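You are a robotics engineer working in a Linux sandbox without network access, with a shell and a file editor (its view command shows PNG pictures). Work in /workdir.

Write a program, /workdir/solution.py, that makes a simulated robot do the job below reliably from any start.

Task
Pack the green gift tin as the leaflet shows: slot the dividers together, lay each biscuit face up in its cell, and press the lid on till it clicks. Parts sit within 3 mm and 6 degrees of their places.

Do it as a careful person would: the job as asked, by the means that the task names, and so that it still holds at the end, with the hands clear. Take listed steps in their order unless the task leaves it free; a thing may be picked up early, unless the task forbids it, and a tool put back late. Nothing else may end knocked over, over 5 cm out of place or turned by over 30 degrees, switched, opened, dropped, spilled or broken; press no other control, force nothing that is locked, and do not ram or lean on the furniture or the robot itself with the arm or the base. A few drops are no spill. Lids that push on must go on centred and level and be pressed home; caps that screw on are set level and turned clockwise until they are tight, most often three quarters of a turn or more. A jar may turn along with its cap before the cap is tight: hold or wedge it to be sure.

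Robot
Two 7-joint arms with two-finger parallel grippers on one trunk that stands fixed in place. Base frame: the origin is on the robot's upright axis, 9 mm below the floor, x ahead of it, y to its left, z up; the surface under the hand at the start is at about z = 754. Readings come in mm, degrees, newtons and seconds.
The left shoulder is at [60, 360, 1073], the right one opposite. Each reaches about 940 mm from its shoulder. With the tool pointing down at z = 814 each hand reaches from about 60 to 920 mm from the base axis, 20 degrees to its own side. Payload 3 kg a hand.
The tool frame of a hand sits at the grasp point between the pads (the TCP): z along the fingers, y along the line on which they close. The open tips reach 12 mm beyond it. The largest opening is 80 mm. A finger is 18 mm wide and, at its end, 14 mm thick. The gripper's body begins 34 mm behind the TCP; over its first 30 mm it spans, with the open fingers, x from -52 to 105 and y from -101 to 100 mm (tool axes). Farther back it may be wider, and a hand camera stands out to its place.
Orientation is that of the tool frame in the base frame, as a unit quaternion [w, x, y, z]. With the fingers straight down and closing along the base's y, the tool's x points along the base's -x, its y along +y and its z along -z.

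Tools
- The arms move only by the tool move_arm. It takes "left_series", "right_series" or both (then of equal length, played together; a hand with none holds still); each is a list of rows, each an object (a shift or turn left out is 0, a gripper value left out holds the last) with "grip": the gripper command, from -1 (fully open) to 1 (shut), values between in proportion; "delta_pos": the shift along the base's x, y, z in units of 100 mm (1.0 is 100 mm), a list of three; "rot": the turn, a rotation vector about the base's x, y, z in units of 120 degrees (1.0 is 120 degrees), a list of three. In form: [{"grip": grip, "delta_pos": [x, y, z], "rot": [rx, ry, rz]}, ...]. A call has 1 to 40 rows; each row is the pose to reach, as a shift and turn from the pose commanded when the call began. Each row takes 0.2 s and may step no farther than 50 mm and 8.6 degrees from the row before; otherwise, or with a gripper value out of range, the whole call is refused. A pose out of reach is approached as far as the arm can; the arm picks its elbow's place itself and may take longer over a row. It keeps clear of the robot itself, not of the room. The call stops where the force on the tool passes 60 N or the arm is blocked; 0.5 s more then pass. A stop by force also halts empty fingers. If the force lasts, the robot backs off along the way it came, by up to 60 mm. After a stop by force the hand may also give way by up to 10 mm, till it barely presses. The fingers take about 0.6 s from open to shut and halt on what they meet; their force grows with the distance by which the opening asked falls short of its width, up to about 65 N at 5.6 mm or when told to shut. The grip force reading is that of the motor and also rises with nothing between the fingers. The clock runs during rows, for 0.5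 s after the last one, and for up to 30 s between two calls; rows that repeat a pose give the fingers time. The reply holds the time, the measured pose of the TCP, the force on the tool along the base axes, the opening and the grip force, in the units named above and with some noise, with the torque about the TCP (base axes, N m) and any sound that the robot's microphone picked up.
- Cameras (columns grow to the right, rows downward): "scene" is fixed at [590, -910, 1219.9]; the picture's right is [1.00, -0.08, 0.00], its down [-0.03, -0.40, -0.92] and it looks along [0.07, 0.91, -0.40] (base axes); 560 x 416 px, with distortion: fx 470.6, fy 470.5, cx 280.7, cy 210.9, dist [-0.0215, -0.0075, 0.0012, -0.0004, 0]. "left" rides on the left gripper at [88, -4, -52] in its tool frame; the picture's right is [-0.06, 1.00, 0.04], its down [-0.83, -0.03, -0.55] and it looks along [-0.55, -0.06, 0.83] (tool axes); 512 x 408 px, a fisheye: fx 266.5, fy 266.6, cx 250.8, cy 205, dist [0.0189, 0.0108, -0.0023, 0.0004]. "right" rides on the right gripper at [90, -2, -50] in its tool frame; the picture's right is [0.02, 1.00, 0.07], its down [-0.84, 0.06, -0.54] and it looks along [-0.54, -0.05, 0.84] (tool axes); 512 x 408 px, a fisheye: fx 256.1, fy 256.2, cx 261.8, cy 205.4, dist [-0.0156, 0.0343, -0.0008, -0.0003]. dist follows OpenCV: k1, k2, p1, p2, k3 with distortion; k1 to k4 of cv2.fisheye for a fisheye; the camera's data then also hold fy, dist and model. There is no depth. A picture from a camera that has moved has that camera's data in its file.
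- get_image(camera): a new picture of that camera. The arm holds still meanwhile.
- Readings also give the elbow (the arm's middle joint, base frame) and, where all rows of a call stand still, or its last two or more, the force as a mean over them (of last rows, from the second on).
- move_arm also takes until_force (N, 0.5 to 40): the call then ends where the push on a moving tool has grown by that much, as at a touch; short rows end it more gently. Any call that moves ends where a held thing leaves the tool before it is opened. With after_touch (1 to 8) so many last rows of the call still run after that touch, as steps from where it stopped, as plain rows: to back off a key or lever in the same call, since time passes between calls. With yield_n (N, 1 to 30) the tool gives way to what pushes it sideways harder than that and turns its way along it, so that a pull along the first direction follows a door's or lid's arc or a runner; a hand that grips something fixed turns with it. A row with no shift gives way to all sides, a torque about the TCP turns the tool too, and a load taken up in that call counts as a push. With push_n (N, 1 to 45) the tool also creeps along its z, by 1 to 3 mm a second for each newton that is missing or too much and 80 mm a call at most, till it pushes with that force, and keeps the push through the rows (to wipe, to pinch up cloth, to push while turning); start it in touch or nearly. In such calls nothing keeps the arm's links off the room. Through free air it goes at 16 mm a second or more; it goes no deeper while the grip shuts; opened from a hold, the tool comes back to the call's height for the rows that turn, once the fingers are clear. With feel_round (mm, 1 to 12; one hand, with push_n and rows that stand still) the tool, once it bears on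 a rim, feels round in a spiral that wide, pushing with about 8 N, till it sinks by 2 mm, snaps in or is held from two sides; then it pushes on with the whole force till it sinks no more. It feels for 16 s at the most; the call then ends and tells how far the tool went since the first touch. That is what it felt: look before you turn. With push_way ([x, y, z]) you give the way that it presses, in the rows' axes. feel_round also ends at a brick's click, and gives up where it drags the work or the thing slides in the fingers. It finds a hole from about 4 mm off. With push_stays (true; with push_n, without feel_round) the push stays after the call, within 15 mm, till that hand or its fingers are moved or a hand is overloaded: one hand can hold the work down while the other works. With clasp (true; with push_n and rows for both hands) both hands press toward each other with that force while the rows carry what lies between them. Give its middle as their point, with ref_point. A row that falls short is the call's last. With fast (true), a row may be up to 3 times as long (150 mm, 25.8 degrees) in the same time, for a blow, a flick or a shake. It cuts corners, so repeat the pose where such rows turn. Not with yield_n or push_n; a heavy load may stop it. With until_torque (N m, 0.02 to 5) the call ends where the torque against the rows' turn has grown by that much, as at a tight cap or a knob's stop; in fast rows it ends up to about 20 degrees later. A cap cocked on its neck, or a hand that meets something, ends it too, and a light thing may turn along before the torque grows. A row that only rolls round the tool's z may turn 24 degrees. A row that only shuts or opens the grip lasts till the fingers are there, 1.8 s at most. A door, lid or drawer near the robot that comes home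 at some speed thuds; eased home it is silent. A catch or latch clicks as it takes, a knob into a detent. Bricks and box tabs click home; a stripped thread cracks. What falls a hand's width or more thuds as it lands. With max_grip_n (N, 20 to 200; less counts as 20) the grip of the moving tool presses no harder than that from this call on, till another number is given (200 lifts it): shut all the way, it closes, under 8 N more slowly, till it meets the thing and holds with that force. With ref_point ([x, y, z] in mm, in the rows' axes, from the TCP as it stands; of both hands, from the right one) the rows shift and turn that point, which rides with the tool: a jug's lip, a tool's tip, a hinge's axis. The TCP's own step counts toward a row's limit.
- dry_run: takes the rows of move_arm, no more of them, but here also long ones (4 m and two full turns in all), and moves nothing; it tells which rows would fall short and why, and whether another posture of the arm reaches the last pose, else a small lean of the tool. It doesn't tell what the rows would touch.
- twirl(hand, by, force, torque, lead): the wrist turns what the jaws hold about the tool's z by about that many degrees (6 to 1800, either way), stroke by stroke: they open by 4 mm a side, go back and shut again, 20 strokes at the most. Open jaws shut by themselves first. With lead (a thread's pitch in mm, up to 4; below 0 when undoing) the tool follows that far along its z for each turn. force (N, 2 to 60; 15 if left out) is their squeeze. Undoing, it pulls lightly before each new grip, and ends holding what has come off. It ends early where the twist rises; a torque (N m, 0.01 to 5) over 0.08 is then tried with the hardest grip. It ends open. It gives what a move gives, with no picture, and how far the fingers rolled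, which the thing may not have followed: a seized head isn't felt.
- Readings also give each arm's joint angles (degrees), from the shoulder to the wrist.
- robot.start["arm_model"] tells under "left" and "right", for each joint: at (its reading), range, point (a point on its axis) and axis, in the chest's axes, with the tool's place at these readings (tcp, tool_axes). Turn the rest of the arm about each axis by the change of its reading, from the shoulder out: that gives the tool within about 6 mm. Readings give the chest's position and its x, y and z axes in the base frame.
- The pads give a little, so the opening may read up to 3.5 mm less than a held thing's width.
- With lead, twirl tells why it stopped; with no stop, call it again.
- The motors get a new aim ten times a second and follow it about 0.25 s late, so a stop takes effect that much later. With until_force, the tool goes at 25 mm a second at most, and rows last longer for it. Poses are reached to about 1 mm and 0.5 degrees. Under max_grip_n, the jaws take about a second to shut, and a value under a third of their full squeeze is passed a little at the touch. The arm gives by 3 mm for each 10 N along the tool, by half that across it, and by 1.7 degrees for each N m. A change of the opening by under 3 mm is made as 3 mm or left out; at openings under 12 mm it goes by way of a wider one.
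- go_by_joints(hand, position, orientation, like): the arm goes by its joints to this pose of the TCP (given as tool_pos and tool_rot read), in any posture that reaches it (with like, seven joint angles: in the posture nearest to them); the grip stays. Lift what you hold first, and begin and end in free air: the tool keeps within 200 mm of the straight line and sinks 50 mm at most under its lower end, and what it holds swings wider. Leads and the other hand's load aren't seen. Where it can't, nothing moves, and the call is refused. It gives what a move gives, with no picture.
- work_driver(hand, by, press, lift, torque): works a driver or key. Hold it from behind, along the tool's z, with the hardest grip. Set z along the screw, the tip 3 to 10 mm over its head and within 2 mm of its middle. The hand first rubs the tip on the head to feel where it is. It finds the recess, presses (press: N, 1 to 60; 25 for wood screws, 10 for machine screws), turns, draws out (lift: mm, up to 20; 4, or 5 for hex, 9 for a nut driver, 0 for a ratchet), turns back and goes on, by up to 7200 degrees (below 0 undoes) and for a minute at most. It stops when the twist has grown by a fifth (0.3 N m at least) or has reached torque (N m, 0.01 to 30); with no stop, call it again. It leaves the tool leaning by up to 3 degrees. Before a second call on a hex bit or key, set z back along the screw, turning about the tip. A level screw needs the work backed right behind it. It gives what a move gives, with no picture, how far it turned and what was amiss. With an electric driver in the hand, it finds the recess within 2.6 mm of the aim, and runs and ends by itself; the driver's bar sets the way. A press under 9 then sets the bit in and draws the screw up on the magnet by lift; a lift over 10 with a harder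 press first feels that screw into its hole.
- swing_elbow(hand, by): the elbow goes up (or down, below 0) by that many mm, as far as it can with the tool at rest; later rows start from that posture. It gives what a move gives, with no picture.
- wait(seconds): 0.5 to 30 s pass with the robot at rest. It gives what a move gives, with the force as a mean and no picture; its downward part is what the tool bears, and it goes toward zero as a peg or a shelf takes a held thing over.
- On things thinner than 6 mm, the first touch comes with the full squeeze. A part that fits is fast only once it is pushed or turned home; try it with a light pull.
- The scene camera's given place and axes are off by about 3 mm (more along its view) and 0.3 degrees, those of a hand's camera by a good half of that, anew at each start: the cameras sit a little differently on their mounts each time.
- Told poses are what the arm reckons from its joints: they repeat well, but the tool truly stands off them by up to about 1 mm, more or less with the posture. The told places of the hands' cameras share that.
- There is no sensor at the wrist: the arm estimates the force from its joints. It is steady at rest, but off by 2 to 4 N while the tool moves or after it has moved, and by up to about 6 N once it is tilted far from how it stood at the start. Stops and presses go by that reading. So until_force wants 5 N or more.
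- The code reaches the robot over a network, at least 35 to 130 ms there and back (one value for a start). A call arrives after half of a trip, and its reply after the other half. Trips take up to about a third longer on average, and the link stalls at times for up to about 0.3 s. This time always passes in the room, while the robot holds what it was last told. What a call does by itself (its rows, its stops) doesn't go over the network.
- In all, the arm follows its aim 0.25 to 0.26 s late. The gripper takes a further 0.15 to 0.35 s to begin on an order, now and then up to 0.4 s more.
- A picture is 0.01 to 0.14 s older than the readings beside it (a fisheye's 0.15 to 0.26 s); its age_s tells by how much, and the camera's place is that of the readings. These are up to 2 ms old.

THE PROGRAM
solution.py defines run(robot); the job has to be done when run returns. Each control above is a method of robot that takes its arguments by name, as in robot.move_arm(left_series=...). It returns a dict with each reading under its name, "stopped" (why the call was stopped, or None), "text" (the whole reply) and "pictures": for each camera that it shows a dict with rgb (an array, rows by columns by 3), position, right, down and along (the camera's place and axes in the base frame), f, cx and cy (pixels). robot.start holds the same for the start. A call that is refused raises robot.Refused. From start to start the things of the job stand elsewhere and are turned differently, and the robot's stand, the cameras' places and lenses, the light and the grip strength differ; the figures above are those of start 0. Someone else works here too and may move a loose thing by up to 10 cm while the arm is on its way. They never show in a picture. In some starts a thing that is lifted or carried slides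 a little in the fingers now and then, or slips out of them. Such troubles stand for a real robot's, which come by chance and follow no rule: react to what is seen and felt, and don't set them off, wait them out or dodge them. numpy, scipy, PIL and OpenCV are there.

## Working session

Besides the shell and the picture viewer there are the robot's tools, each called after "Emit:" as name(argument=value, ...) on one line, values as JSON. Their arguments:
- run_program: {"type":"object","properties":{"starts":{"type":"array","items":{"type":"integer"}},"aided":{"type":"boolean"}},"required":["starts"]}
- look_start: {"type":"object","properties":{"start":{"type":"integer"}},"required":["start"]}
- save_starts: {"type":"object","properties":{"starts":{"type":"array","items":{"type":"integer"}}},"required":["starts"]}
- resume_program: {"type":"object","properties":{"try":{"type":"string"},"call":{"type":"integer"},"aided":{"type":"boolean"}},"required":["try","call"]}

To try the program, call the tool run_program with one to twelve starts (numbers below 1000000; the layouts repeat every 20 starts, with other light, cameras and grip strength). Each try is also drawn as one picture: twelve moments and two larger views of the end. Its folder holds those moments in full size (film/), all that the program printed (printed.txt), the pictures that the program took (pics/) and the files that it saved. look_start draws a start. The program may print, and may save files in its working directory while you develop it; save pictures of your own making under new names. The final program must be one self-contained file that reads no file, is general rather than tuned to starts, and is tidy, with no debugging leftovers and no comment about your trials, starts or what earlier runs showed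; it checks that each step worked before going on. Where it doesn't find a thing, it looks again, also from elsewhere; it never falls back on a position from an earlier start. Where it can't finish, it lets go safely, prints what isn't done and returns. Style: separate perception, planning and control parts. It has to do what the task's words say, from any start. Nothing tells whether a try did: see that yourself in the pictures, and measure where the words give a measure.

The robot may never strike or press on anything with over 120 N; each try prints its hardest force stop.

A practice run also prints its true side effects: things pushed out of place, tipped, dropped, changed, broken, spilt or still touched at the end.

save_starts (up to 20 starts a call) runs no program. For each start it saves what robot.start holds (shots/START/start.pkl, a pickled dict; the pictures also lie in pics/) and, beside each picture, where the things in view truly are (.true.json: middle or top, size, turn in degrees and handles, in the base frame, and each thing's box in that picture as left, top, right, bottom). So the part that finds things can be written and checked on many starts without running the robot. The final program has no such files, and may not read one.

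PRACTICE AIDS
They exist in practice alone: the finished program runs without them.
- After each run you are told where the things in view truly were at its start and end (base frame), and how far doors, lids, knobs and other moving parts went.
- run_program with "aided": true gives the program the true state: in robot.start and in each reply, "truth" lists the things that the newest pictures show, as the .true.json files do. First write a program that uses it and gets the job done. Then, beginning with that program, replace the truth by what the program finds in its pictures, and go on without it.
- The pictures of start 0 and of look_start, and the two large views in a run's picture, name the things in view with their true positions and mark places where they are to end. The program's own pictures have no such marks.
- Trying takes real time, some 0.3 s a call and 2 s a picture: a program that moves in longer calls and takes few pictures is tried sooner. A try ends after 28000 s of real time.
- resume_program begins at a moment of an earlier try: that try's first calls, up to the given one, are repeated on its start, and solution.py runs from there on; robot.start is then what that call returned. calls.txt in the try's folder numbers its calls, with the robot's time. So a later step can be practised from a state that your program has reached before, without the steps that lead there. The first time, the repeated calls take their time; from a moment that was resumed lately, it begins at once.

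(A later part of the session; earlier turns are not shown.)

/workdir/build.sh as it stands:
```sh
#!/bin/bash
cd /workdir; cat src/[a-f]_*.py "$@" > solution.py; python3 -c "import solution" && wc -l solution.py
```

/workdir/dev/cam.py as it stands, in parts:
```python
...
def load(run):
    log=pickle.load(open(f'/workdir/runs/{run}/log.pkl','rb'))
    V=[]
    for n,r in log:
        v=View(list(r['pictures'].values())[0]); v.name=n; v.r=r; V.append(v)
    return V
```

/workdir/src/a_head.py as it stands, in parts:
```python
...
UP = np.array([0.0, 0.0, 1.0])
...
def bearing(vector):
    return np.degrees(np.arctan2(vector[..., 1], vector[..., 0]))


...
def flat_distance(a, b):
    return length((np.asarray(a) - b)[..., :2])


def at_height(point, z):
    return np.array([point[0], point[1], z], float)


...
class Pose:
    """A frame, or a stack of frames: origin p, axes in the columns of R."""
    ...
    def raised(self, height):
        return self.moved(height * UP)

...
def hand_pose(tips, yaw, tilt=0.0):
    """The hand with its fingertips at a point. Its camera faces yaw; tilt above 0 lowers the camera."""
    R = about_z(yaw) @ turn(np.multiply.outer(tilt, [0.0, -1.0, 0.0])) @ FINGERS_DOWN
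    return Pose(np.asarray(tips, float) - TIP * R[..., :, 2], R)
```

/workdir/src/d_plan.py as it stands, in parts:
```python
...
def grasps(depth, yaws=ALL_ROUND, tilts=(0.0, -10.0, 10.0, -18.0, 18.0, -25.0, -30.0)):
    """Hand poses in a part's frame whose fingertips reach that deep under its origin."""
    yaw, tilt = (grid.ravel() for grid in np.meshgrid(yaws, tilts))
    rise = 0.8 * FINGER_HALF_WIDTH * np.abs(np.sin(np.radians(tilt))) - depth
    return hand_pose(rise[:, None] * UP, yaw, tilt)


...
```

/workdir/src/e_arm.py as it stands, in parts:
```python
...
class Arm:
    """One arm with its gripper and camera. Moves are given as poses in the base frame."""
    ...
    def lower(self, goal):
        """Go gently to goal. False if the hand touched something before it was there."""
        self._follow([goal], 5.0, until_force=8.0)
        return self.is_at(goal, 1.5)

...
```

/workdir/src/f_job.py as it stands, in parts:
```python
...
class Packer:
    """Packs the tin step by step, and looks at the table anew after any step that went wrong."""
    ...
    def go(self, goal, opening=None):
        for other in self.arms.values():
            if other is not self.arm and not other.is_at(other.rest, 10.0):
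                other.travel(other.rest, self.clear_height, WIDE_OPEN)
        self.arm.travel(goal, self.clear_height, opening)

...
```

View /workdir/view/a9.png

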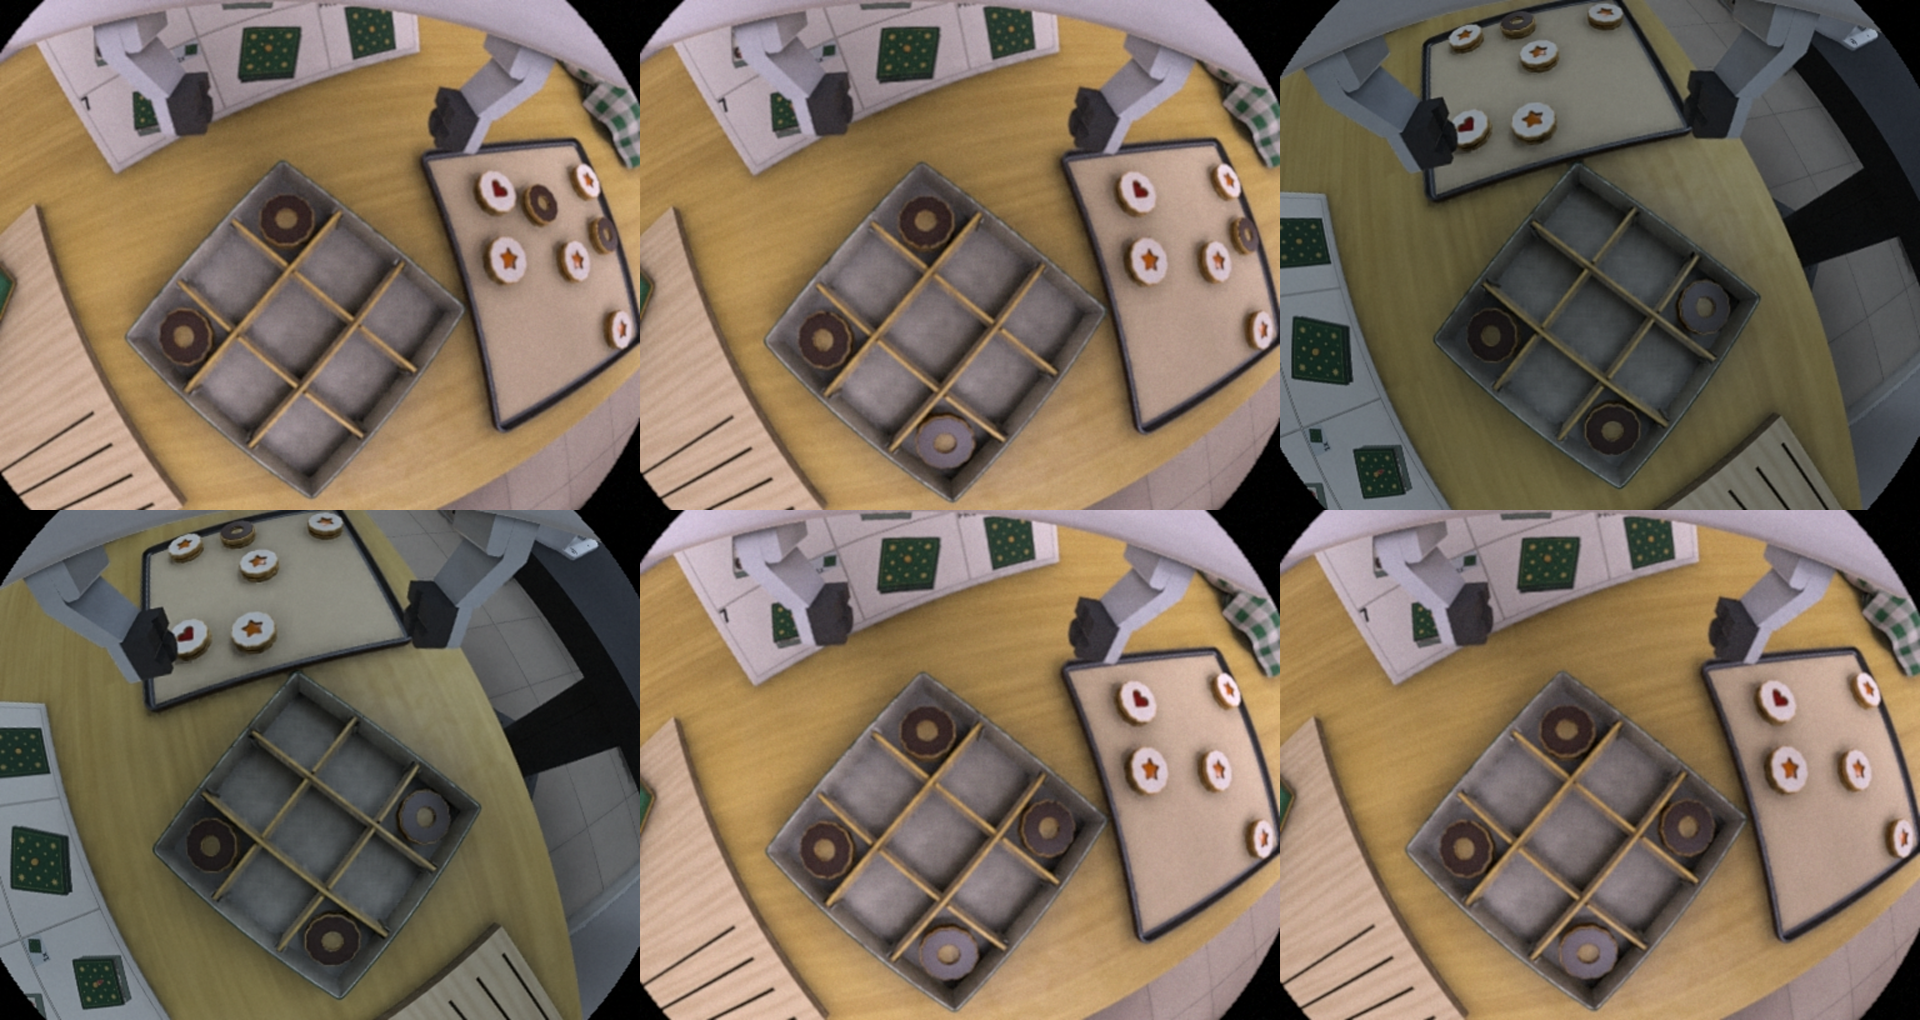

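```bash
cd /workdir && grep -h "choc\|apri\|rasp" runs/009_start6/notes.txt runs/009_start18/notes.txt runs/013_start112/notes.txt | cut -c1-110; grep -h "grip" runs/00[78]*/printed.txt | cut -c1-200 | head -8; echo; grep  "choc\|apri\|rasp" runs/01[23]*/notes.txt | grep -v "\(left\|right\) 0 " | cut -c15-75;  cat > /tmp/c2.py <<'E'
import pickle,glob
for f in sorted(glob.glob('/workdir/runs/*/rec.pkl')):
    log=pickle.load(open(f,'rb'))
    for i,(n,kw,r,tag) in enumerate(log):
        if 'crash' in str(r.get('heard')):
            side='left' if 'left_series' in kw else 'right'
            print(f[14:-8],i,tag[:40],{k:v for k,v in kw.items() if 'series' not in k},kw[side+'_series'][-1].get('grip'),r['stopped'],r['time_s']-[l[2]['time_s'] for l in log[:i] if 'time_s' in l[2]][-1])
E
python3 /tmp/c2.py | cut -c1-200
```

```text
[262] choc (1, 1) right 0 6 w 44.9 (array([-0.2, -0.4, 13.1]), 160, 0) (array([ 0.5, -0.6, 13.7]), 161, 0) e [
[290] choc (1, -1) right 0 354 w 44.4 (array([ 0.7, -0. , 14.1]), 147, 0) (array([ 1. , -0.3, 14. ]), 147, 1) 
[319] choc (-1, 1) left 0 306 w 44.7 (array([ 0.1,  0.4, 13.8]), 161, 0) (array([ 0.5,  1.2, 13.7]), 161, 0) e
[344] choc (-1, -1) right 0 6 w 45.1 (array([-0.2, -0.5, 12.7]), -89, 0) (array([ 0.5, -0.1, 13.2]), -89, 0) e
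[362] {'name': 'apricot sandwich biscuit', 'centre': [737.0, -254.0, 751.0], 'size': [46.0, 46.0, 15.0], 'yaw'
[380] apri (1, 0) right 0 354 w 44.4 (array([ 1.2, -0.2, 14.6]), 123, 0) (array([ 1.3,  0.1, 15.6]), 122, 0) e
[410] apri (0, 1) right 0 30 w 44.4 (array([-0.6, -0.1, 13.9]), -78, 0) (array([ 0.3, -0.1, 13.8]), -77, 0) e 
[436] apri (0, -1) right 0 30 w 44.4 (array([ 0.2,  0.2, 14.3]), 77, 0) (array([-0.3, -0.3, 17.3]), 78, 1) e [
[436] no plan apri (-1, 0)
[454] {'name': 'raspberry sandwich biscuit', 'centre': [-9229.0, 22873.0, -59998.0], 'size': [46.0, 46.0, 15.0
[457] no plan rasp (0, 0)
[272] choc (1, 1) right 0 0 w 47.5 (array([-0.4,  0.1, 13.9]), -162, 0) (array([-0.9, -0.7, 14.7]), -161, 1) e
[298] choc (1, -1) right 0 0 w 47.3 (array([-0.2,  0.1, 14.1]), 82, 0) (array([-0.4, -0.4, 15.1]), 82, 0) e [ 
[329] choc (-1, 1) right 0 0 w 47.5 (array([-0.3, -0.7, 14.5]), -68, 0) (array([-0.5, -0.3, 14.5]), -68, 1) e 
[348] choc (-1, -1) right 0 348 w 47.5 (array([ 0.3, -0.8, 14.1]), -157, 0) (array([ 0.4, -0. , 15.2]), -154, 
[369] apri (1, 0) right 0 12 w 47.9 (array([ 0.4, -0.3, 13.8]), -156, 0) (array([ 0.7, -0.1, 13.2]), -155, 0) 
[393] apri (0, 1) right 0 348 w 47.5 (array([ 0. , -0.8, 14.2]), 116, 0) (array([ 0.4, -0.4, 14.1]), 115, 0) e
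[434] apri (0, -1) right 0 348 w 47.9 (array([-0.9, -0.7, 14. ]), 135, 0) (array([-0.8, -0.7, 14.1]), 135, 1) 
[465] apri (-1, 0) right 0 336 w 47.7 (array([-0.1, -0.1, 14.2]), 45, 0) (array([-0.8, -0.1, 14.2]), 45, 0) e 
[493] rasp (0, 0) right 0 18 w 47.3 (array([ 0.1, -0.4, 14.3]), 30, 0) (array([-0.7, -0.6, 14.7]), 30, 0) e [-
[158] choc (1, 1) left 0 324 w (42.9, 11.6) (array([ 0.2, -0.3,  8.7]), -75, 0) (array([-0.3, -1. ,  8.7]), -7
[171] choc (1, -1) left 0 318 w (42.9, 13.7) (array([-1.1, -0.7,  8.5]), 141, 0) (array([-1.1, -1.1,  8.3]), 1
[185] choc (-1, 1) left -25 150 w (42.9, 18.6) (array([-0.1,  0.6, 12.4]), -91, 0) (array([ 1.5, -0.7, 11.9]),
[199] choc (-1, -1) right 0 18 w (42.6, 10.2) (array([-0.9,  0.6,  9.5]), -34, 0) (array([-1.2,  0.6,  9.4]), 
[243] apri (1, 0) left 0 306 w (42.9, 17.9) (array([-0.9, -0.6,  8.4]), -155, 0) (array([ 0.2, -0.1,  8.3]), -
[256] apri (0, 1) left 10 318 w (42.6, 11.9) (array([ 0.5, -0.8, 10.5]), -145, 0) (array([ 0. , -0.8, 10. ]), 
[270] apri (0, -1) left 10 354 w (42.9, 14.4) (array([-1.4, -0.4,  9.9]), 83, 0) (array([-1.4, -0.2,  9.8]), 8
[280] {'name': 'apricot sandwich biscuit', 'centre': [685.0, 171.0, 748.0], 'size': [44.0, 44.0, 14.0], 'yaw':
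[283] no plan apri (-1, 0)
[293] {'name': 'raspberry sandwich biscuit', 'centre': [-11107.0, 22157.0, -60001.0], 'size': [44.0, 44.0, 14.
[296] no plan rasp (0, 0)
grip [475.7 244.6 772.9] F [-2.   1.5  2.4] w 1.8 32.2 []
grip [509.3 245.  773.2] F [-1.6  1.5 -1. ] w 1.8 32.1 []
grip [541.9 247.6 773.2] F [-0.7  1.3  1.7] w 1.8 31.3 []
grip [575.  247.9 773.2] F [-1.6  1.5 -0.6] w 1.8 31.9 []
grip [ 524.2 -263.   763.2] F [-0.7 -0.8  2.3] w 44.9 17.5 []
grip [ 556.6 -315.7  763.1] F [1.9 0.  0.3] w 44.9 17.9 []
grip [ 619.1 -430.7  765.6] F [ 0.5 -0.7  1.3] w 44.7 18.5 []
grip [ 738.1 -328.5  764.6] F [-0.2 -0.5  0.8] w 44.4 19.0 []

100/notes.txt:[185] choc (1, 1) left 10 318 w (45.0, 4.8) (ar
100/notes.txt:[198] choc (1, -1) right 10 12 w (45.0, 4.2) (a
100/notes.txt:[238] apri (1, 0) right 18 18 w (45.4, 5.3) (ar
100/notes.txt:[254] apri (0, 1) right 10 6 w (45.0, 3.9) (arr
101/notes.txt:[263] {'name': 'raspberry sandwich biscuit', 'c
101/notes.txt:[266] no plan rasp (0, 0)
102/notes.txt:[255] {'name': 'apricot sandwich biscuit', 'cen
104/notes.txt:[172] choc (1, 1) left 10 324 w (47.3, 5.7) (ar
104/notes.txt:[185] choc (1, -1) right 10 18 w (47.3, 5.7) (a
104/notes.txt:[185] no plan choc (-1, 1)
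104/notes.txt:[198] choc (-1, -1) right 18 12 w (47.1, 7.7) (
104/notes.txt:[211] apri (1, 0) right -30 342 w (47.7, 6.7) (
104/notes.txt:[227] apri (0, 1) left -30 162 w (47.3, 6.7) (a
104/notes.txt:[241] apri (0, -1) right 10 342 w (47.1, 7.1) (
104/notes.txt:[241] no plan apri (-1, 0)
104/notes.txt:[254] rasp (0, 0) left -10 174 w (47.3, 6.4) (a
109/notes.txt:[164] choc (1, 1) left 10 318 w (41.3, 10.5) (a
109/notes.txt:[189] choc (-1, 1) right -25 12 w (41.7, 13.5) 
109/notes.txt:[255] apri (-1, 0) right 10 0 w (41.7, 11.5) (a
109/notes.txt:[274] rasp (0, 0) right 10 0 w (41.7, 12.5) (ar
111/notes.txt:[163] choc (1, 1) right 18 12 w (44.5, 14.1) (a
111/notes.txt:[281] apri (0, 1) right 10 18 w (44.5, 14.0) (a
112/notes.txt:[185] choc (-1, 1) left -25 150 w (42.9, 18.6) 
112/notes.txt:[256] apri (0, 1) left 10 318 w (42.6, 11.9) (a
112/notes.txt:[270] apri (0, -1) left 10 354 w (42.9, 14.4) (
112/notes.txt:[280] {'name': 'apricot sandwich biscuit', 'cen
112/notes.txt:[283] no plan apri (-1, 0)
112/notes.txt:[293] {'name': 'raspberry sandwich biscuit', 'c
112/notes.txt:[296] no plan rasp (0, 0)
113/notes.txt:[65] LOST [{'name': 'green gift tin', 'centre':
114/notes.txt:[192] choc (1, -1) right 10 18 w (48.4, 9.9) (a
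114/notes.txt:[260] apri (1, 0) left 10 306 w (48.7, 10.0) (a
114/notes.txt:[275] apri (0, 1) right 10 30 w (48.7, 9.9) (ar
117/notes.txt:[185] choc (1, -1) left 10 324 w (44.5, 15.4) (
117/notes.txt:[201] choc (-1, 1) right 18 12 w (44.5, 15.1) (
119/notes.txt:[177] choc (1, 1) right 10 12 w (43.3, 9.3) (ar
009_start6 358 _send<set_opening:b_hover {'max_grip_n': 20} 1.0 stopped in row 2 (right hand): the force on the tool passed its limit at 112 N (the readings are from after the stop); the commanded pos
009_start6 450 _send<set_opening:b_hover {'max_grip_n': 20} 1.0 stopped in row 3 (right hand): the held thing left the tool; the commanded pose is now the measured one 2.0
010_start6 29 _send<set_opening: {'max_grip_n': 200} 0.050000000000000044 stopped in row 3 (right hand): the held thing left the tool; the commanded pose is now the measured one 1.7000000000000028
010_start6 35 _send<set_opening: {'max_grip_n': 20} -0.1625000000000001 None 1.6000000000000014
010_start6 43 _send<set_opening: {'max_grip_n': 20} 1.0 stopped in row 3 (right hand): the held thing left the tool; the commanded pose is now the measured one 2.799999999999997
012_start101 290 _send<press:lid_over {} None None 0.8000000000000114
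013_start112 276 _send<set_opening:b_hover {} -0.023608247422680417 stopped in row 3 (right hand): the held thing left the tool; the commanded pose is now the measured one 1.5
013_start112 289 _send<set_opening:b_hover {} -0.023608247422680417 stopped in row 3 (left hand): the held thing left the tool; the commanded pose is now the measured one 1.3000000000000114
014_start204 202 _send<open_to<cradle<w<fetch_biscuit<lay {'max_grip_n': 200} -0.17190109284638688 stopped in row 3 (left hand): the held thing left the tool; the commanded pose is now the measured on
014_start204 263 _send<open_to<cradle<w<fetch_biscuit<lay {'max_grip_n': 200} -0.1706510928463867 stopped in row 3 (right hand): the held thing left the tool; the commanded pose is now the measured on
014_start204 382 _send<open_to<cradle<w<fetch_biscuit<lay {'max_grip_n': 200} -0.1706510928463867 stopped in row 3 (right hand): the held thing left the tool; the commanded pose is now the measured on
```

```bash
cd /workdir && cat > dev/ex5.py <<'E'

def run(robot):
    P=Packer(robot); A=P.arm=P.arms['right']; out=[]
    P.go(hand_pose([660,-200,1070],0,-10)); T=robot.get_image(camera='right')['truth']
    B=sorted([t for t in T if 'bisc' in t['name']],key=lambda t:flat_distance(t['centre'],A.reach.shoulder))
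    s=[t for t in T+robot.start['truth'] if 'green gift' in t['name']][0]['size'][0]/194; w=45.5*s
    plan=[('plain',0,0),('plain',18,4),('two',0,1),('two',18,5),('200',0,2),('200',18,6),('two20',0,3),('two20',18,7)]
    for mode,tilt,k in plan:
        b=B[k]; top=at_height(b['centre'],b['foot_top_z'][1])
        h=Pose(top,np.eye(3))*grasps(11*s,[bearing(top-A.reach.shoulder)],[tilt])[0]
        P.go(h.raised(20),w+9); A.lower(h); A.heard=''; o=[]
        kw={'200':{'max_grip_n':200},'two20':{'max_grip_n':20}}.get(mode,{})
        for pinch in (.3,.6,.6,.9,.9,1.2,1.2,1.5,1.5,1.8,2.1,2.4,2.7):
            if 'two' in mode: A._send([A.aim]*2,w-pinch+3.2,**kw)
            A._send([A.aim]*3,w-pinch,**kw); o.append('%.1f>%.1f:%.0f'%(pinch,A.opening-w,A.squeeze)) if True else 0
            if A.heard: break
            A._send([A.aim]*2,w+9,**kw)
        out.append(' '.join([mode,str(tilt),b['name'][:4],*o,A.heard]))
        A._send([A.aim]*2,w+9)
    open('notes.txt','w').write('\n'.join(out)+'\n')
_s=Arm._send
def _send(self,*a,**k):
    try: return _s(self,*a,**k)
    except Trouble: return 'left'
Arm._send=_send
E
./build.sh dev/ex5.py
```

```text
1303 solution.py
```

Emit:
run_program(starts=[204,112], aided=true)

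```text
start 204: the program ran to its end; ended at 190 s after 132 calls; force stops 0; side effects: linzer chocolate broken; linzer chocolate broken; linzer chocolate broken; linzer chocolate broken; linzer apricot broken; linzer apricot broken; picture: runs/015_start204/film.png
truly, at the start (base frame, mm): green gift tin middle [758.0, 178.0, 762.0], turned 26.0 degrees; card divider middle [568.0, 475.0, 763.0], turned 94.0 degrees; card divider middle [602.0, 478.0, 763.0], turned 94.0 degrees; card divider middle [637.0, 480.0, 763.0], turned 94.0 degrees; card divider middle [671.0, 483.0, 763.0], turned 94.0 degrees; chocolate sandwich biscuit middle [666.0, -89.0, 753.0], turned 24.0 degrees; chocolate sandwich biscuit middle [715.0, -136.0, 753.0], turned -87.0 degrees; chocolate sandwich biscuit middle [810.0, -191.0, 753.0], turned -66.0 degrees; chocolate sandwich biscuit middle [864.0, -110.0, 753.0], turned 16.0 degrees; apricot sandwich biscuit middle [707.0, -229.0, 753.0], turned -150.0 degrees; apricot sandwich biscuit middle [846.0, 9.0, 753.0], turned 87.0 degrees; apricot sandwich biscuit middle [790.0, -105.0, 753.0], turned -54.0 degrees; apricot sandwich biscuit middle [910.0, -157.0, 753.0], turned 3.0 degrees; raspberry sandwich biscuit middle [744.0, -64.0, 753.0], turned 116.0 degrees; gift tin lid middle [819.0, 586.0, 773.0], turned -7.0 degrees; small baking tray middle [784.0, -125.0, 747.0], turned -69.0 degrees
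truly, at the end (base frame, mm): green gift tin middle [758.0, 178.0, 762.0], turned 26.0 degrees; card divider middle [568.0, 475.0, 763.0], turned 94.0 degrees; card divider middle [602.0, 478.0, 763.0], turned 94.0 degrees; card divider middle [637.0, 480.0, 763.0], turned 94.0 degrees; card divider middle [671.0, 483.0, 763.0], turned 94.0 degrees; chocolate sandwich biscuit middle [-9789.0, 14368.0, -59995.0], turned 24.0 degrees; chocolate sandwich biscuit middle [715.0, -136.0, 753.0], turned -86.0 degrees; chocolate sandwich biscuit middle [-9991.0, 16357.0, -59995.0], turned -66.0 degrees; chocolate sandwich biscuit middle [864.0, -110.0, 753.0], turned 17.0 degrees; apricot sandwich biscuit middle [-10194.0, 18347.0, -59996.0], turned -150.0 degrees; apricot sandwich biscuit middle [846.0, 9.0, 753.0], turned 87.0 degrees; apricot sandwich biscuit middle [792.0, -106.0, 753.0], turned -54.0 degrees; apricot sandwich biscuit middle [910.0, -157.0, 753.0], turned 3.0 degrees; raspberry sandwich biscuit middle [742.0, -66.0, 753.0], turned 116.0 degrees; gift tin lid middle [819.0, 586.0, 773.0], turned -7.0 degrees; small baking tray middle [784.0, -125.0, 747.0], turned -69.0 degrees

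start 112: the program ran to its end; ended at 247 s after 174 calls; force stops 0; side effects: linzer chocolate broken; linzer apricot broken; linzer apricot broken; linzer apricot broken; linzer raspberry broken; picture: runs/015_start112/film.png
truly, at the start (base frame, mm): green gift tin middle [698.0, 232.0, 756.0], turned -101.0 degrees; card divider middle [441.0, 521.0, 757.0], turned 88.0 degrees; card divider middle [472.0, 519.0, 757.0], turned 88.0 degrees; card divider middle [504.0, 518.0, 757.0], turned 88.0 degrees; card divider middle [535.0, 517.0, 757.0], turned 88.0 degrees; chocolate sandwich biscuit middle [594.0, -53.0, 748.0], turned -111.0 degrees; chocolate sandwich biscuit middle [564.0, -153.0, 748.0], turned 99.0 degrees; chocolate sandwich biscuit middle [668.0, -226.0, 748.0], turned 59.0 degrees; chocolate sandwich biscuit middle [762.0, -121.0, 748.0], turned -16.0 degrees; apricot sandwich biscuit middle [597.0, -198.0, 748.0], turned 151.0 degrees; apricot sandwich biscuit middle [740.0, -38.0, 748.0], turned 77.0 degrees; apricot sandwich biscuit middle [679.0, -152.0, 748.0], turned 173.0 degrees; apricot sandwich biscuit middle [744.0, -209.0, 748.0], turned -156.0 degrees; raspberry sandwich biscuit middle [653.0, -61.0, 748.0], turned 80.0 degrees; gift tin lid middle [660.0, 513.0, 767.0], turned 88.0 degrees; small baking tray middle [669.0, -128.0, 743.0], turned -89.0 degrees
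truly, at the end (base frame, mm): green gift tin middle [698.0, 232.0, 756.0], turned -101.0 degrees; card divider middle [441.0, 521.0, 757.0], turned 88.0 degrees; card divider middle [472.0, 519.0, 757.0], turned 88.0 degrees; card divider middle [504.0, 518.0, 757.0], turned 88.0 degrees; card divider middle [535.0, 517.0, 757.0], turned 88.0 degrees; chocolate sandwich biscuit middle [594.0, -52.0, 748.0], turned -111.0 degrees; chocolate sandwich biscuit middle [617.0, -111.0, 748.0], turned 99.0 degrees; chocolate sandwich biscuit middle [668.0, -224.0, 748.0], turned 59.0 degrees; chocolate sandwich biscuit middle [763.0, -120.0, 748.0], turned -16.0 degrees; apricot sandwich biscuit middle [-10630.0, 18185.0, -60001.0], turned 152.0 degrees; apricot sandwich biscuit middle [741.0, -38.0, 748.0], turned 77.0 degrees; apricot sandwich biscuit middle [-10869.0, 20171.0, -60001.0], turned 173.0 degrees; apricot sandwich biscuit middle [744.0, -208.0, 748.0], turned -156.0 degrees; raspberry sandwich biscuit middle [-11107.0, 22156.0, -60001.0], turned 80.0 degrees; gift tin lid middle [660.0, 513.0, 767.0], turned 88.0 degrees; small baking tray middle [670.0, -128.0, 743.0], turned -89.0 degrees
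```

```bash
cd /workdir && cat runs/015*/notes.txt
```

```text
plain 0 choc 0.3>-0.3:0 0.6>-0.3:0 crash
plain 18 apri 0.3>-0.3:16 0.6>-10.2:0 crash
two 0 apri 0.3>-0.3:0 0.6>-0.3:0 0.6>-0.3:0 0.9>-1.2:0 0.9>-1.2:0 1.2>-1.2:0 1.2>-1.2:0 1.5>-1.2:0 1.5>-1.2:0 1.8>-2.4:0 2.1>-2.4:0 2.4>-2.4:0 2.7>-2.4:0 
two 18 rasp 0.3>0.0:2 0.6>-0.3:5 0.6>-0.6:0 crash
200 0 choc 0.3>-0.6:0 0.6>-0.6:0 0.6>-0.6:0 0.9>-1.5:0 0.9>-1.5:0 1.2>-1.5:0 1.2>-1.5:0 1.5>-1.5:0 1.5>-1.5:0 1.8>-1.5:0 2.1>-2.4:0 2.4>-2.4:0 2.7>-2.4:0 
200 18 apri 0.3>-0.3:1 0.6>-0.3:0 0.6>-0.3:0 0.9>-0.3:5 0.9>-0.6:6 1.2>-0.6:7 1.2>-0.6:6 1.5>-0.6:8 crash
two20 0 choc 0.3>0.3:5 0.6>-1.2:59 crash
two20 18 choc 0.3>0.0:0 0.6>0.0:0 0.6>0.0:0 0.9>0.0:0 0.9>0.0:0 1.2>0.0:0 1.2>0.0:0 1.5>0.0:0 1.5>0.0:0 1.8>-0.9:14 2.1>-0.9:13 2.4>-0.9:12 2.7>-0.9:18 
plain 0 apri 0.3>-10.0:0 crash
plain 18 choc 0.3>0.1:0 0.6>-0.3:3 0.6>-0.2:1 0.9>-0.4:4 0.9>-0.5:0 crash
two 0 choc 0.3>0.4:4 0.6>-1.0:0 crash
two 18 apri 0.3>-0.8:43 crash
200 0 choc 0.3>-1.0:43 crash
200 18 choc 0.3>-0.6:44 crash
two20 0 rasp 0.3>-0.7:0 0.6>-0.6:0 0.6>-0.7:0 0.9>-0.6:0 0.9>-0.6:0 1.2>-1.6:0 1.2>-1.5:0 1.5>-1.5:0 1.5>-1.6:0 1.8>-1.5:0 2.1>-2.5:0 2.4>-2.5:0 2.7>-2.3:0 
two20 18 apri 0.3>-1.3:0 0.6>-1.3:0 0.6>-1.3:0 0.9>-1.3:0 0.9>-0.8:0 1.2>-0.7:0 1.2>-0.7:0 1.5>-1.7:0 1.5>-1.7:0 1.8>-1.7:0 2.1>-2.3:0 2.4>-2.3:0 2.7>-2.3:0 
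```

```bash
cd /workdir && cat runs/010*/notes.txt runs/011*/notes.txt | cut -c1-300 | head -40; cat > dev/ex6.py <<'E'

def run(robot):
    P=Packer(robot); A=P.arm=P.arms['left']; out=[]
    P.go(hand_pose([660,400,1070],0,-10)); T=robot.get_image(camera='left')['truth']
    lid=[t for t in T if 'lid' in t['name']][0]; s=lid['size'][0]/201; w=22.9*s
    def send(ask,n,wig=0,**kw):
        rows=[{'grip':float(1-ask/40),'delta_pos':[0,0,wig*(k%2==0 and k<n-1)/100]} for k in range(n)]
        return robot.move_arm(left_series=rows,**kw)
    f=lambda r,t:'%.1f:%.0f@%.1f'%(r['left_grip_width']-w,r['left_grasp_force'],r['time_s']-t)
    for where in ('air','knob'):
        if where=='knob':
            h=hand_pose(np.array(lid['handles'][0])-7*UP,0); P.go(h.raised(30),w+20); A.lower(h); send(w-3,3); send(w+9,2); r=send(w-2,3); out.append('w %.2f %s'%(w,r['left_grip_width'])); w=r['left_grip_width']+.3
        for n,wig in ((3,0),(1,0),(4,.6)):
            for pinch in (0,.3,.6,.9,1.2,1.6,2.,2.4) if where=='knob' else (0,.3,.6):
                o=[]
                for rep in range(3 if where=='knob' else 2):
                    t=send(w+9,2)['time_s']; o.append(f(send(w-pinch,n,wig),t))
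                    for k in range(2): o.append(f(robot.wait(seconds=.5),t))
                    o.append('|')
                out.append(' '.join([where,str(n),'%.1f'%pinch,*o]))
    send(w+9,2)
    open('notes.txt','w').write('\n'.join(out)+'\n')
E
./build.sh dev/ex6.py
```

```text
[29] choco 200 52.0>46.5:46.0/0.0 52.0>46.0:46.0/0.0 52.0>45.5:46.0/0.0 52.0>45.0:45.3/1.6 52.0>44.5:45.1/2.9 52.0>44.0:45.1/4.1 52.0>43.5:44.9/6.1 52.0>43.0:44.9/6.5 52.0>42.5:44.9/9.1 52.0>42.0:44.7/12.3 52.0>41.0:44.7/15.4 52.0>40.0:44.4/18.4 52.0>38.0:35.6/0.4 ['crash']
[35] choco 20 52.0>46.5:46.2/0.3 ['crash']
[43] choco 20 49.0>0.0:0.0/24.4 49.7>0.0:0.4/0.1 ['crash']
[46] moved
[48] moved
[50] moved
[52] moved
[54] moved
[56] moved[30] hold [[1.15 0.32 0.26 0.37 0.26 0.31]
 [0.57 0.65 0.6  0.6  0.6  0.35]
 [0.77 0.56 0.52 0.55 0.55 0.28]
 [0.13 0.11 0.11 0.11 0.11 0.25]
 [0.9  0.81 0.88 0.81 0.81 0.24]
 [0.74 0.66 0.58 0.58 0.58 0.27]]
[60] half [[0.7  0.58 0.32 0.26 0.35 0.23]
 [0.28 0.26 0.2  0.24 0.37 0.59]
 [1.01 0.61 1.05 0.83 0.34 0.29]
 [0.95 0.66 0.76 0.68 0.49 0.41]
 [1.24 0.51 0.52 0.55 1.08 0.28]
 [1.13 0.83 0.78 0.34 0.15 0.31]]
[96] slow [[1.16 0.4  0.4  0.65 0.22 0.18]
 [1.54 0.35 0.7  0.4  0.38 0.26]
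 [0.57 0.44 0.41 0.75 0.67 0.34]
 [0.7  0.77 0.75 0.68 0.64 0.34]
 [1.01 0.57 0.57 0.42 0.42 0.12]
 [0.76 0.74 0.84 0.62 0.62 0.16]]
1300 solution.py
```

Emit:
run_program(starts=[112], aided=true)

```text
start 112: the program ran to its end; ended at 453 s after 369 calls; force stops 0; side effects: none; picture: runs/016_start112/film.png
truly, at the start (base frame, mm): green gift tin middle [698.0, 232.0, 756.0], turned -101.0 degrees; card divider middle [441.0, 521.0, 757.0], turned 88.0 degrees; card divider middle [472.0, 519.0, 757.0], turned 88.0 degrees; card divider middle [504.0, 518.0, 757.0], turned 88.0 degrees; card divider middle [535.0, 517.0, 757.0], turned 88.0 degrees; chocolate sandwich biscuit middle [594.0, -53.0, 748.0], turned -111.0 degrees; chocolate sandwich biscuit middle [564.0, -153.0, 748.0], turned 99.0 degrees; chocolate sandwich biscuit middle [668.0, -226.0, 748.0], turned 59.0 degrees; chocolate sandwich biscuit middle [762.0, -121.0, 748.0], turned -16.0 degrees; apricot sandwich biscuit middle [597.0, -198.0, 748.0], turned 151.0 degrees; apricot sandwich biscuit middle [740.0, -38.0, 748.0], turned 77.0 degrees; apricot sandwich biscuit middle [679.0, -152.0, 748.0], turned 173.0 degrees; apricot sandwich biscuit middle [744.0, -209.0, 748.0], turned -156.0 degrees; raspberry sandwich biscuit middle [653.0, -61.0, 748.0], turned 80.0 degrees; gift tin lid middle [660.0, 513.0, 767.0], turned 88.0 degrees; small baking tray middle [669.0, -128.0, 743.0], turned -89.0 degrees
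truly, at the end (base frame, mm): green gift tin middle [698.0, 232.0, 756.0], turned -101.0 degrees; card divider middle [441.0, 521.0, 757.0], turned 88.0 degrees; card divider middle [472.0, 519.0, 757.0], turned 88.0 degrees; card divider middle [504.0, 518.0, 757.0], turned 88.0 degrees; card divider middle [535.0, 517.0, 757.0], turned 88.0 degrees; chocolate sandwich biscuit middle [594.0, -53.0, 748.0], turned -111.0 degrees; chocolate sandwich biscuit middle [564.0, -153.0, 748.0], turned 99.0 degrees; chocolate sandwich biscuit middle [668.0, -226.0, 748.0], turned 59.0 degrees; chocolate sandwich biscuit middle [762.0, -121.0, 748.0], turned -16.0 degrees; apricot sandwich biscuit middle [597.0, -198.0, 748.0], turned 151.0 degrees; apricot sandwich biscuit middle [740.0, -38.0, 748.0], turned 77.0 degrees; apricot sandwich biscuit middle [679.0, -152.0, 748.0], turned 173.0 degrees; apricot sandwich biscuit middle [744.0, -209.0, 748.0], turned -156.0 degrees; raspberry sandwich biscuit middle [653.0, -61.0, 748.0], turned 80.0 degrees; gift tin lid middle [660.0, 513.0, 767.0], turned 88.0 degrees; divider board middle [591.0, 515.0, 743.0], turned -92.0 degrees
```

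```bash
cd /workdir && cat runs/016*/notes.txt
```

```text
air 3 0.0 -0.2:0@1.5 -0.2:0@2.6 -0.2:0@3.6 | -0.2:0@1.6 -0.2:0@2.6 -0.2:0@3.7 |
air 3 0.3 -0.2:0@1.6 -0.2:0@2.6 -0.2:0@3.7 | -0.2:0@1.6 -0.2:0@2.9 -0.2:0@3.9 |
air 3 0.6 -0.2:0@1.5 -0.2:0@2.6 -0.2:0@3.6 | -0.2:0@1.4 -0.2:0@2.4 -0.2:0@3.5 |
air 1 0.0 -0.2:0@1.0 -0.2:0@2.0 -0.2:0@3.1 | -0.2:0@1.1 -0.2:0@2.2 -0.2:0@3.2 |
air 1 0.3 -0.2:0@1.1 -0.2:0@2.2 -0.2:0@3.2 | -0.2:0@1.2 -0.2:0@2.2 -0.2:0@3.3 |
air 1 0.6 -0.2:0@1.0 -0.2:0@2.1 -0.2:0@3.2 | -0.2:0@1.1 -0.2:0@2.2 -0.2:0@3.2 |
air 4 0.0 -0.2:0@1.7 -0.2:0@2.8 -0.2:0@3.8 | -0.2:0@1.8 -0.2:0@2.8 -0.2:0@3.9 |
air 4 0.3 -0.2:0@1.8 -0.2:0@2.9 -0.2:0@3.9 | -0.2:0@1.7 -0.2:0@2.8 -0.2:0@3.9 |
air 4 0.6 -0.2:0@1.5 -0.2:0@2.6 -0.2:0@3.6 | -0.2:0@1.7 -0.2:0@2.8 -0.2:0@3.9 |
w 21.76 21.3
knob 3 0.0 -0.9:57@1.1 -0.9:57@2.1 -0.9:57@3.2 | 0.0:14@1.2 0.0:15@2.3 0.0:14@3.3 | -0.9:57@1.1 -0.9:56@2.1 -0.9:56@3.2 |
knob 3 0.3 -0.9:60@1.4 -0.9:60@2.5 -0.9:61@3.5 | -0.9:60@1.4 -0.9:59@2.5 -0.9:59@3.5 | -0.9:60@1.4 -0.9:60@2.5 -0.9:59@3.5 |
knob 3 0.6 -0.9:60@1.5 -0.9:60@2.6 -0.9:60@3.6 | -0.9:60@1.5 -0.9:60@2.6 -0.9:60@3.6 | -0.9:60@1.4 -0.9:60@2.5 -0.9:60@3.6 |
knob 3 0.9 0.0:16@1.8 0.0:16@2.8 0.0:16@3.9 | 0.0:17@1.8 0.0:17@2.8 0.0:17@3.9 | 0.0:18@1.7 0.0:17@2.8 0.0:17@3.8 |
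knob 3 1.2 0.0:17@1.6 0.0:17@2.7 0.0:16@3.8 | 0.0:17@1.6 0.0:18@2.6 0.0:17@3.7 | 0.0:17@1.8 0.0:17@2.8 0.0:17@3.9 |
knob 3 1.6 0.0:17@1.5 0.0:17@2.6 0.0:17@3.6 | 0.0:17@1.7 0.0:16@2.8 0.0:17@3.8 | 0.0:17@1.7 0.0:17@2.8 0.0:17@3.9 |
knob 3 2.0 -0.3:19@1.4 -0.3:18@2.4 -0.3:18@3.5 | -0.3:19@1.6 -0.3:19@2.6 -0.3:19@3.7 | -0.3:18@1.3 -0.3:18@2.4 -0.3:18@3.4 |
knob 3 2.4 -0.3:24@1.3 -0.3:24@2.4 -0.3:24@3.4 | -0.3:22@1.6 -0.3:22@2.6 -0.3:23@3.7 | -0.3:23@1.4 -0.3:23@2.4 -0.3:23@3.6 |
knob 1 0.0 0.3:4@1.2 0.3:5@2.3 0.3:5@3.3 | 0.0:15@0.9 0.0:14@2.0 0.0:14@3.0 | 0.0:15@1.1 0.0:15@2.2 0.0:15@3.3 |
knob 1 0.3 -0.9:60@1.2 -0.9:60@2.3 -0.9:60@3.4 | -0.9:60@1.3 -0.9:60@2.4 -0.9:60@3.4 | -0.6:60@0.9 -0.9:60@2.0 -0.9:59@3.0 |
knob 1 0.6 -0.9:60@1.5 -0.9:60@2.6 -0.9:60@3.6 | -0.9:60@1.5 -0.9:61@2.6 -0.9:60@3.6 | -0.6:62@1.0 -0.9:60@2.0 -0.9:60@3.1 |
knob 1 0.9 0.0:16@1.4 0.0:16@2.4 0.0:16@3.5 | 0.0:17@1.0 0.0:18@2.1 0.0:17@3.1 | 0.0:17@1.3 0.0:17@2.6 0.0:17@3.6 |
knob 1 1.2 0.0:17@1.4 0.0:17@2.4 0.0:17@3.5 | 0.0:17@1.2 0.0:17@2.2 0.0:17@3.3 | 0.0:17@1.1 0.0:17@2.2 0.0:17@3.2 |
knob 1 1.6 0.0:17@1.1 0.0:17@2.2 0.0:16@3.3 | 0.0:16@1.0 0.0:17@2.0 0.0:16@3.1 | 0.0:18@1.3 0.0:17@2.4 0.0:17@3.4 |
knob 1 2.0 -0.3:19@1.1 -0.3:18@2.3 -0.3:19@3.4 | -0.3:18@1.0 -0.3:19@2.0 -0.3:19@3.1 | -0.3:19@1.0 -0.3:18@2.1 -0.3:19@3.1 |
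knob 1 2.4 -0.3:24@1.1 -0.3:24@2.2 -0.3:24@3.2 | -0.3:23@1.2 -0.3:23@2.2 -0.3:23@3.3 | -0.3:23@1.2 -0.3:24@2.2 -0.3:23@3.3 |
knob 4 0.0 -0.9:57@1.2 -0.9:57@2.2 -0.9:56@3.3 | 0.0:15@1.2 0.0:14@2.3 0.0:14@3.3 | -0.9:56@1.1 -0.9:56@2.1 -0.9:56@3.2 |
knob 4 0.3 -0.9:60@1.3 -0.9:60@2.4 -0.9:59@3.4 | -0.9:59@1.2 -0.9:58@2.3 -0.9:59@3.3 | -0.9:60@1.3 -0.9:60@2.4 -0.9:59@3.4 |
knob 4 0.6 -0.9:59@1.3 -0.9:59@2.3 -0.9:59@3.4 | -0.9:58@1.4 -1.2:59@2.5 -1.2:59@3.5 | -0.9:59@1.3 -1.2:59@2.4 -1.2:60@3.4 |
knob 4 0.9 -0.3:17@1.8 -0.3:17@2.8 -0.3:18@3.9 | -0.3:15@1.6 -0.3:15@2.6 -0.3:16@3.7 | -0.3:17@1.6 -0.3:17@2.6 -0.3:17@3.7 |
knob 4 1.2 -0.3:17@1.6 -0.3:17@2.7 -0.3:18@3.7 | -0.3:18@2.0 -0.3:18@3.0 -0.3:17@4.1 | -0.3:17@2.0 -0.3:17@3.0 -0.3:17@4.1 |
knob 4 1.6 -0.3:17@1.8 -0.3:17@2.8 -0.3:18@3.9 | -0.3:17@1.9 -0.3:18@3.0 -0.3:17@4.0 | -0.3:17@1.7 -0.3:17@2.8 -0.3:17@3.8 |
knob 4 2.0 -0.3:18@1.8 -0.3:19@2.8 -0.3:18@3.9 | -0.3:19@1.8 -0.3:19@2.8 -0.3:18@3.9 | -0.3:19@1.5 -0.3:19@2.6 -0.3:18@3.6 |
knob 4 2.4 -0.3:19@1.8 -0.3:18@2.8 -0.3:19@3.9 | -0.3:19@1.8 -0.3:18@2.9 -0.3:18@3.9 | -0.3:22@1.7 -0.3:22@2.8 -0.3:23@3.8 |
```

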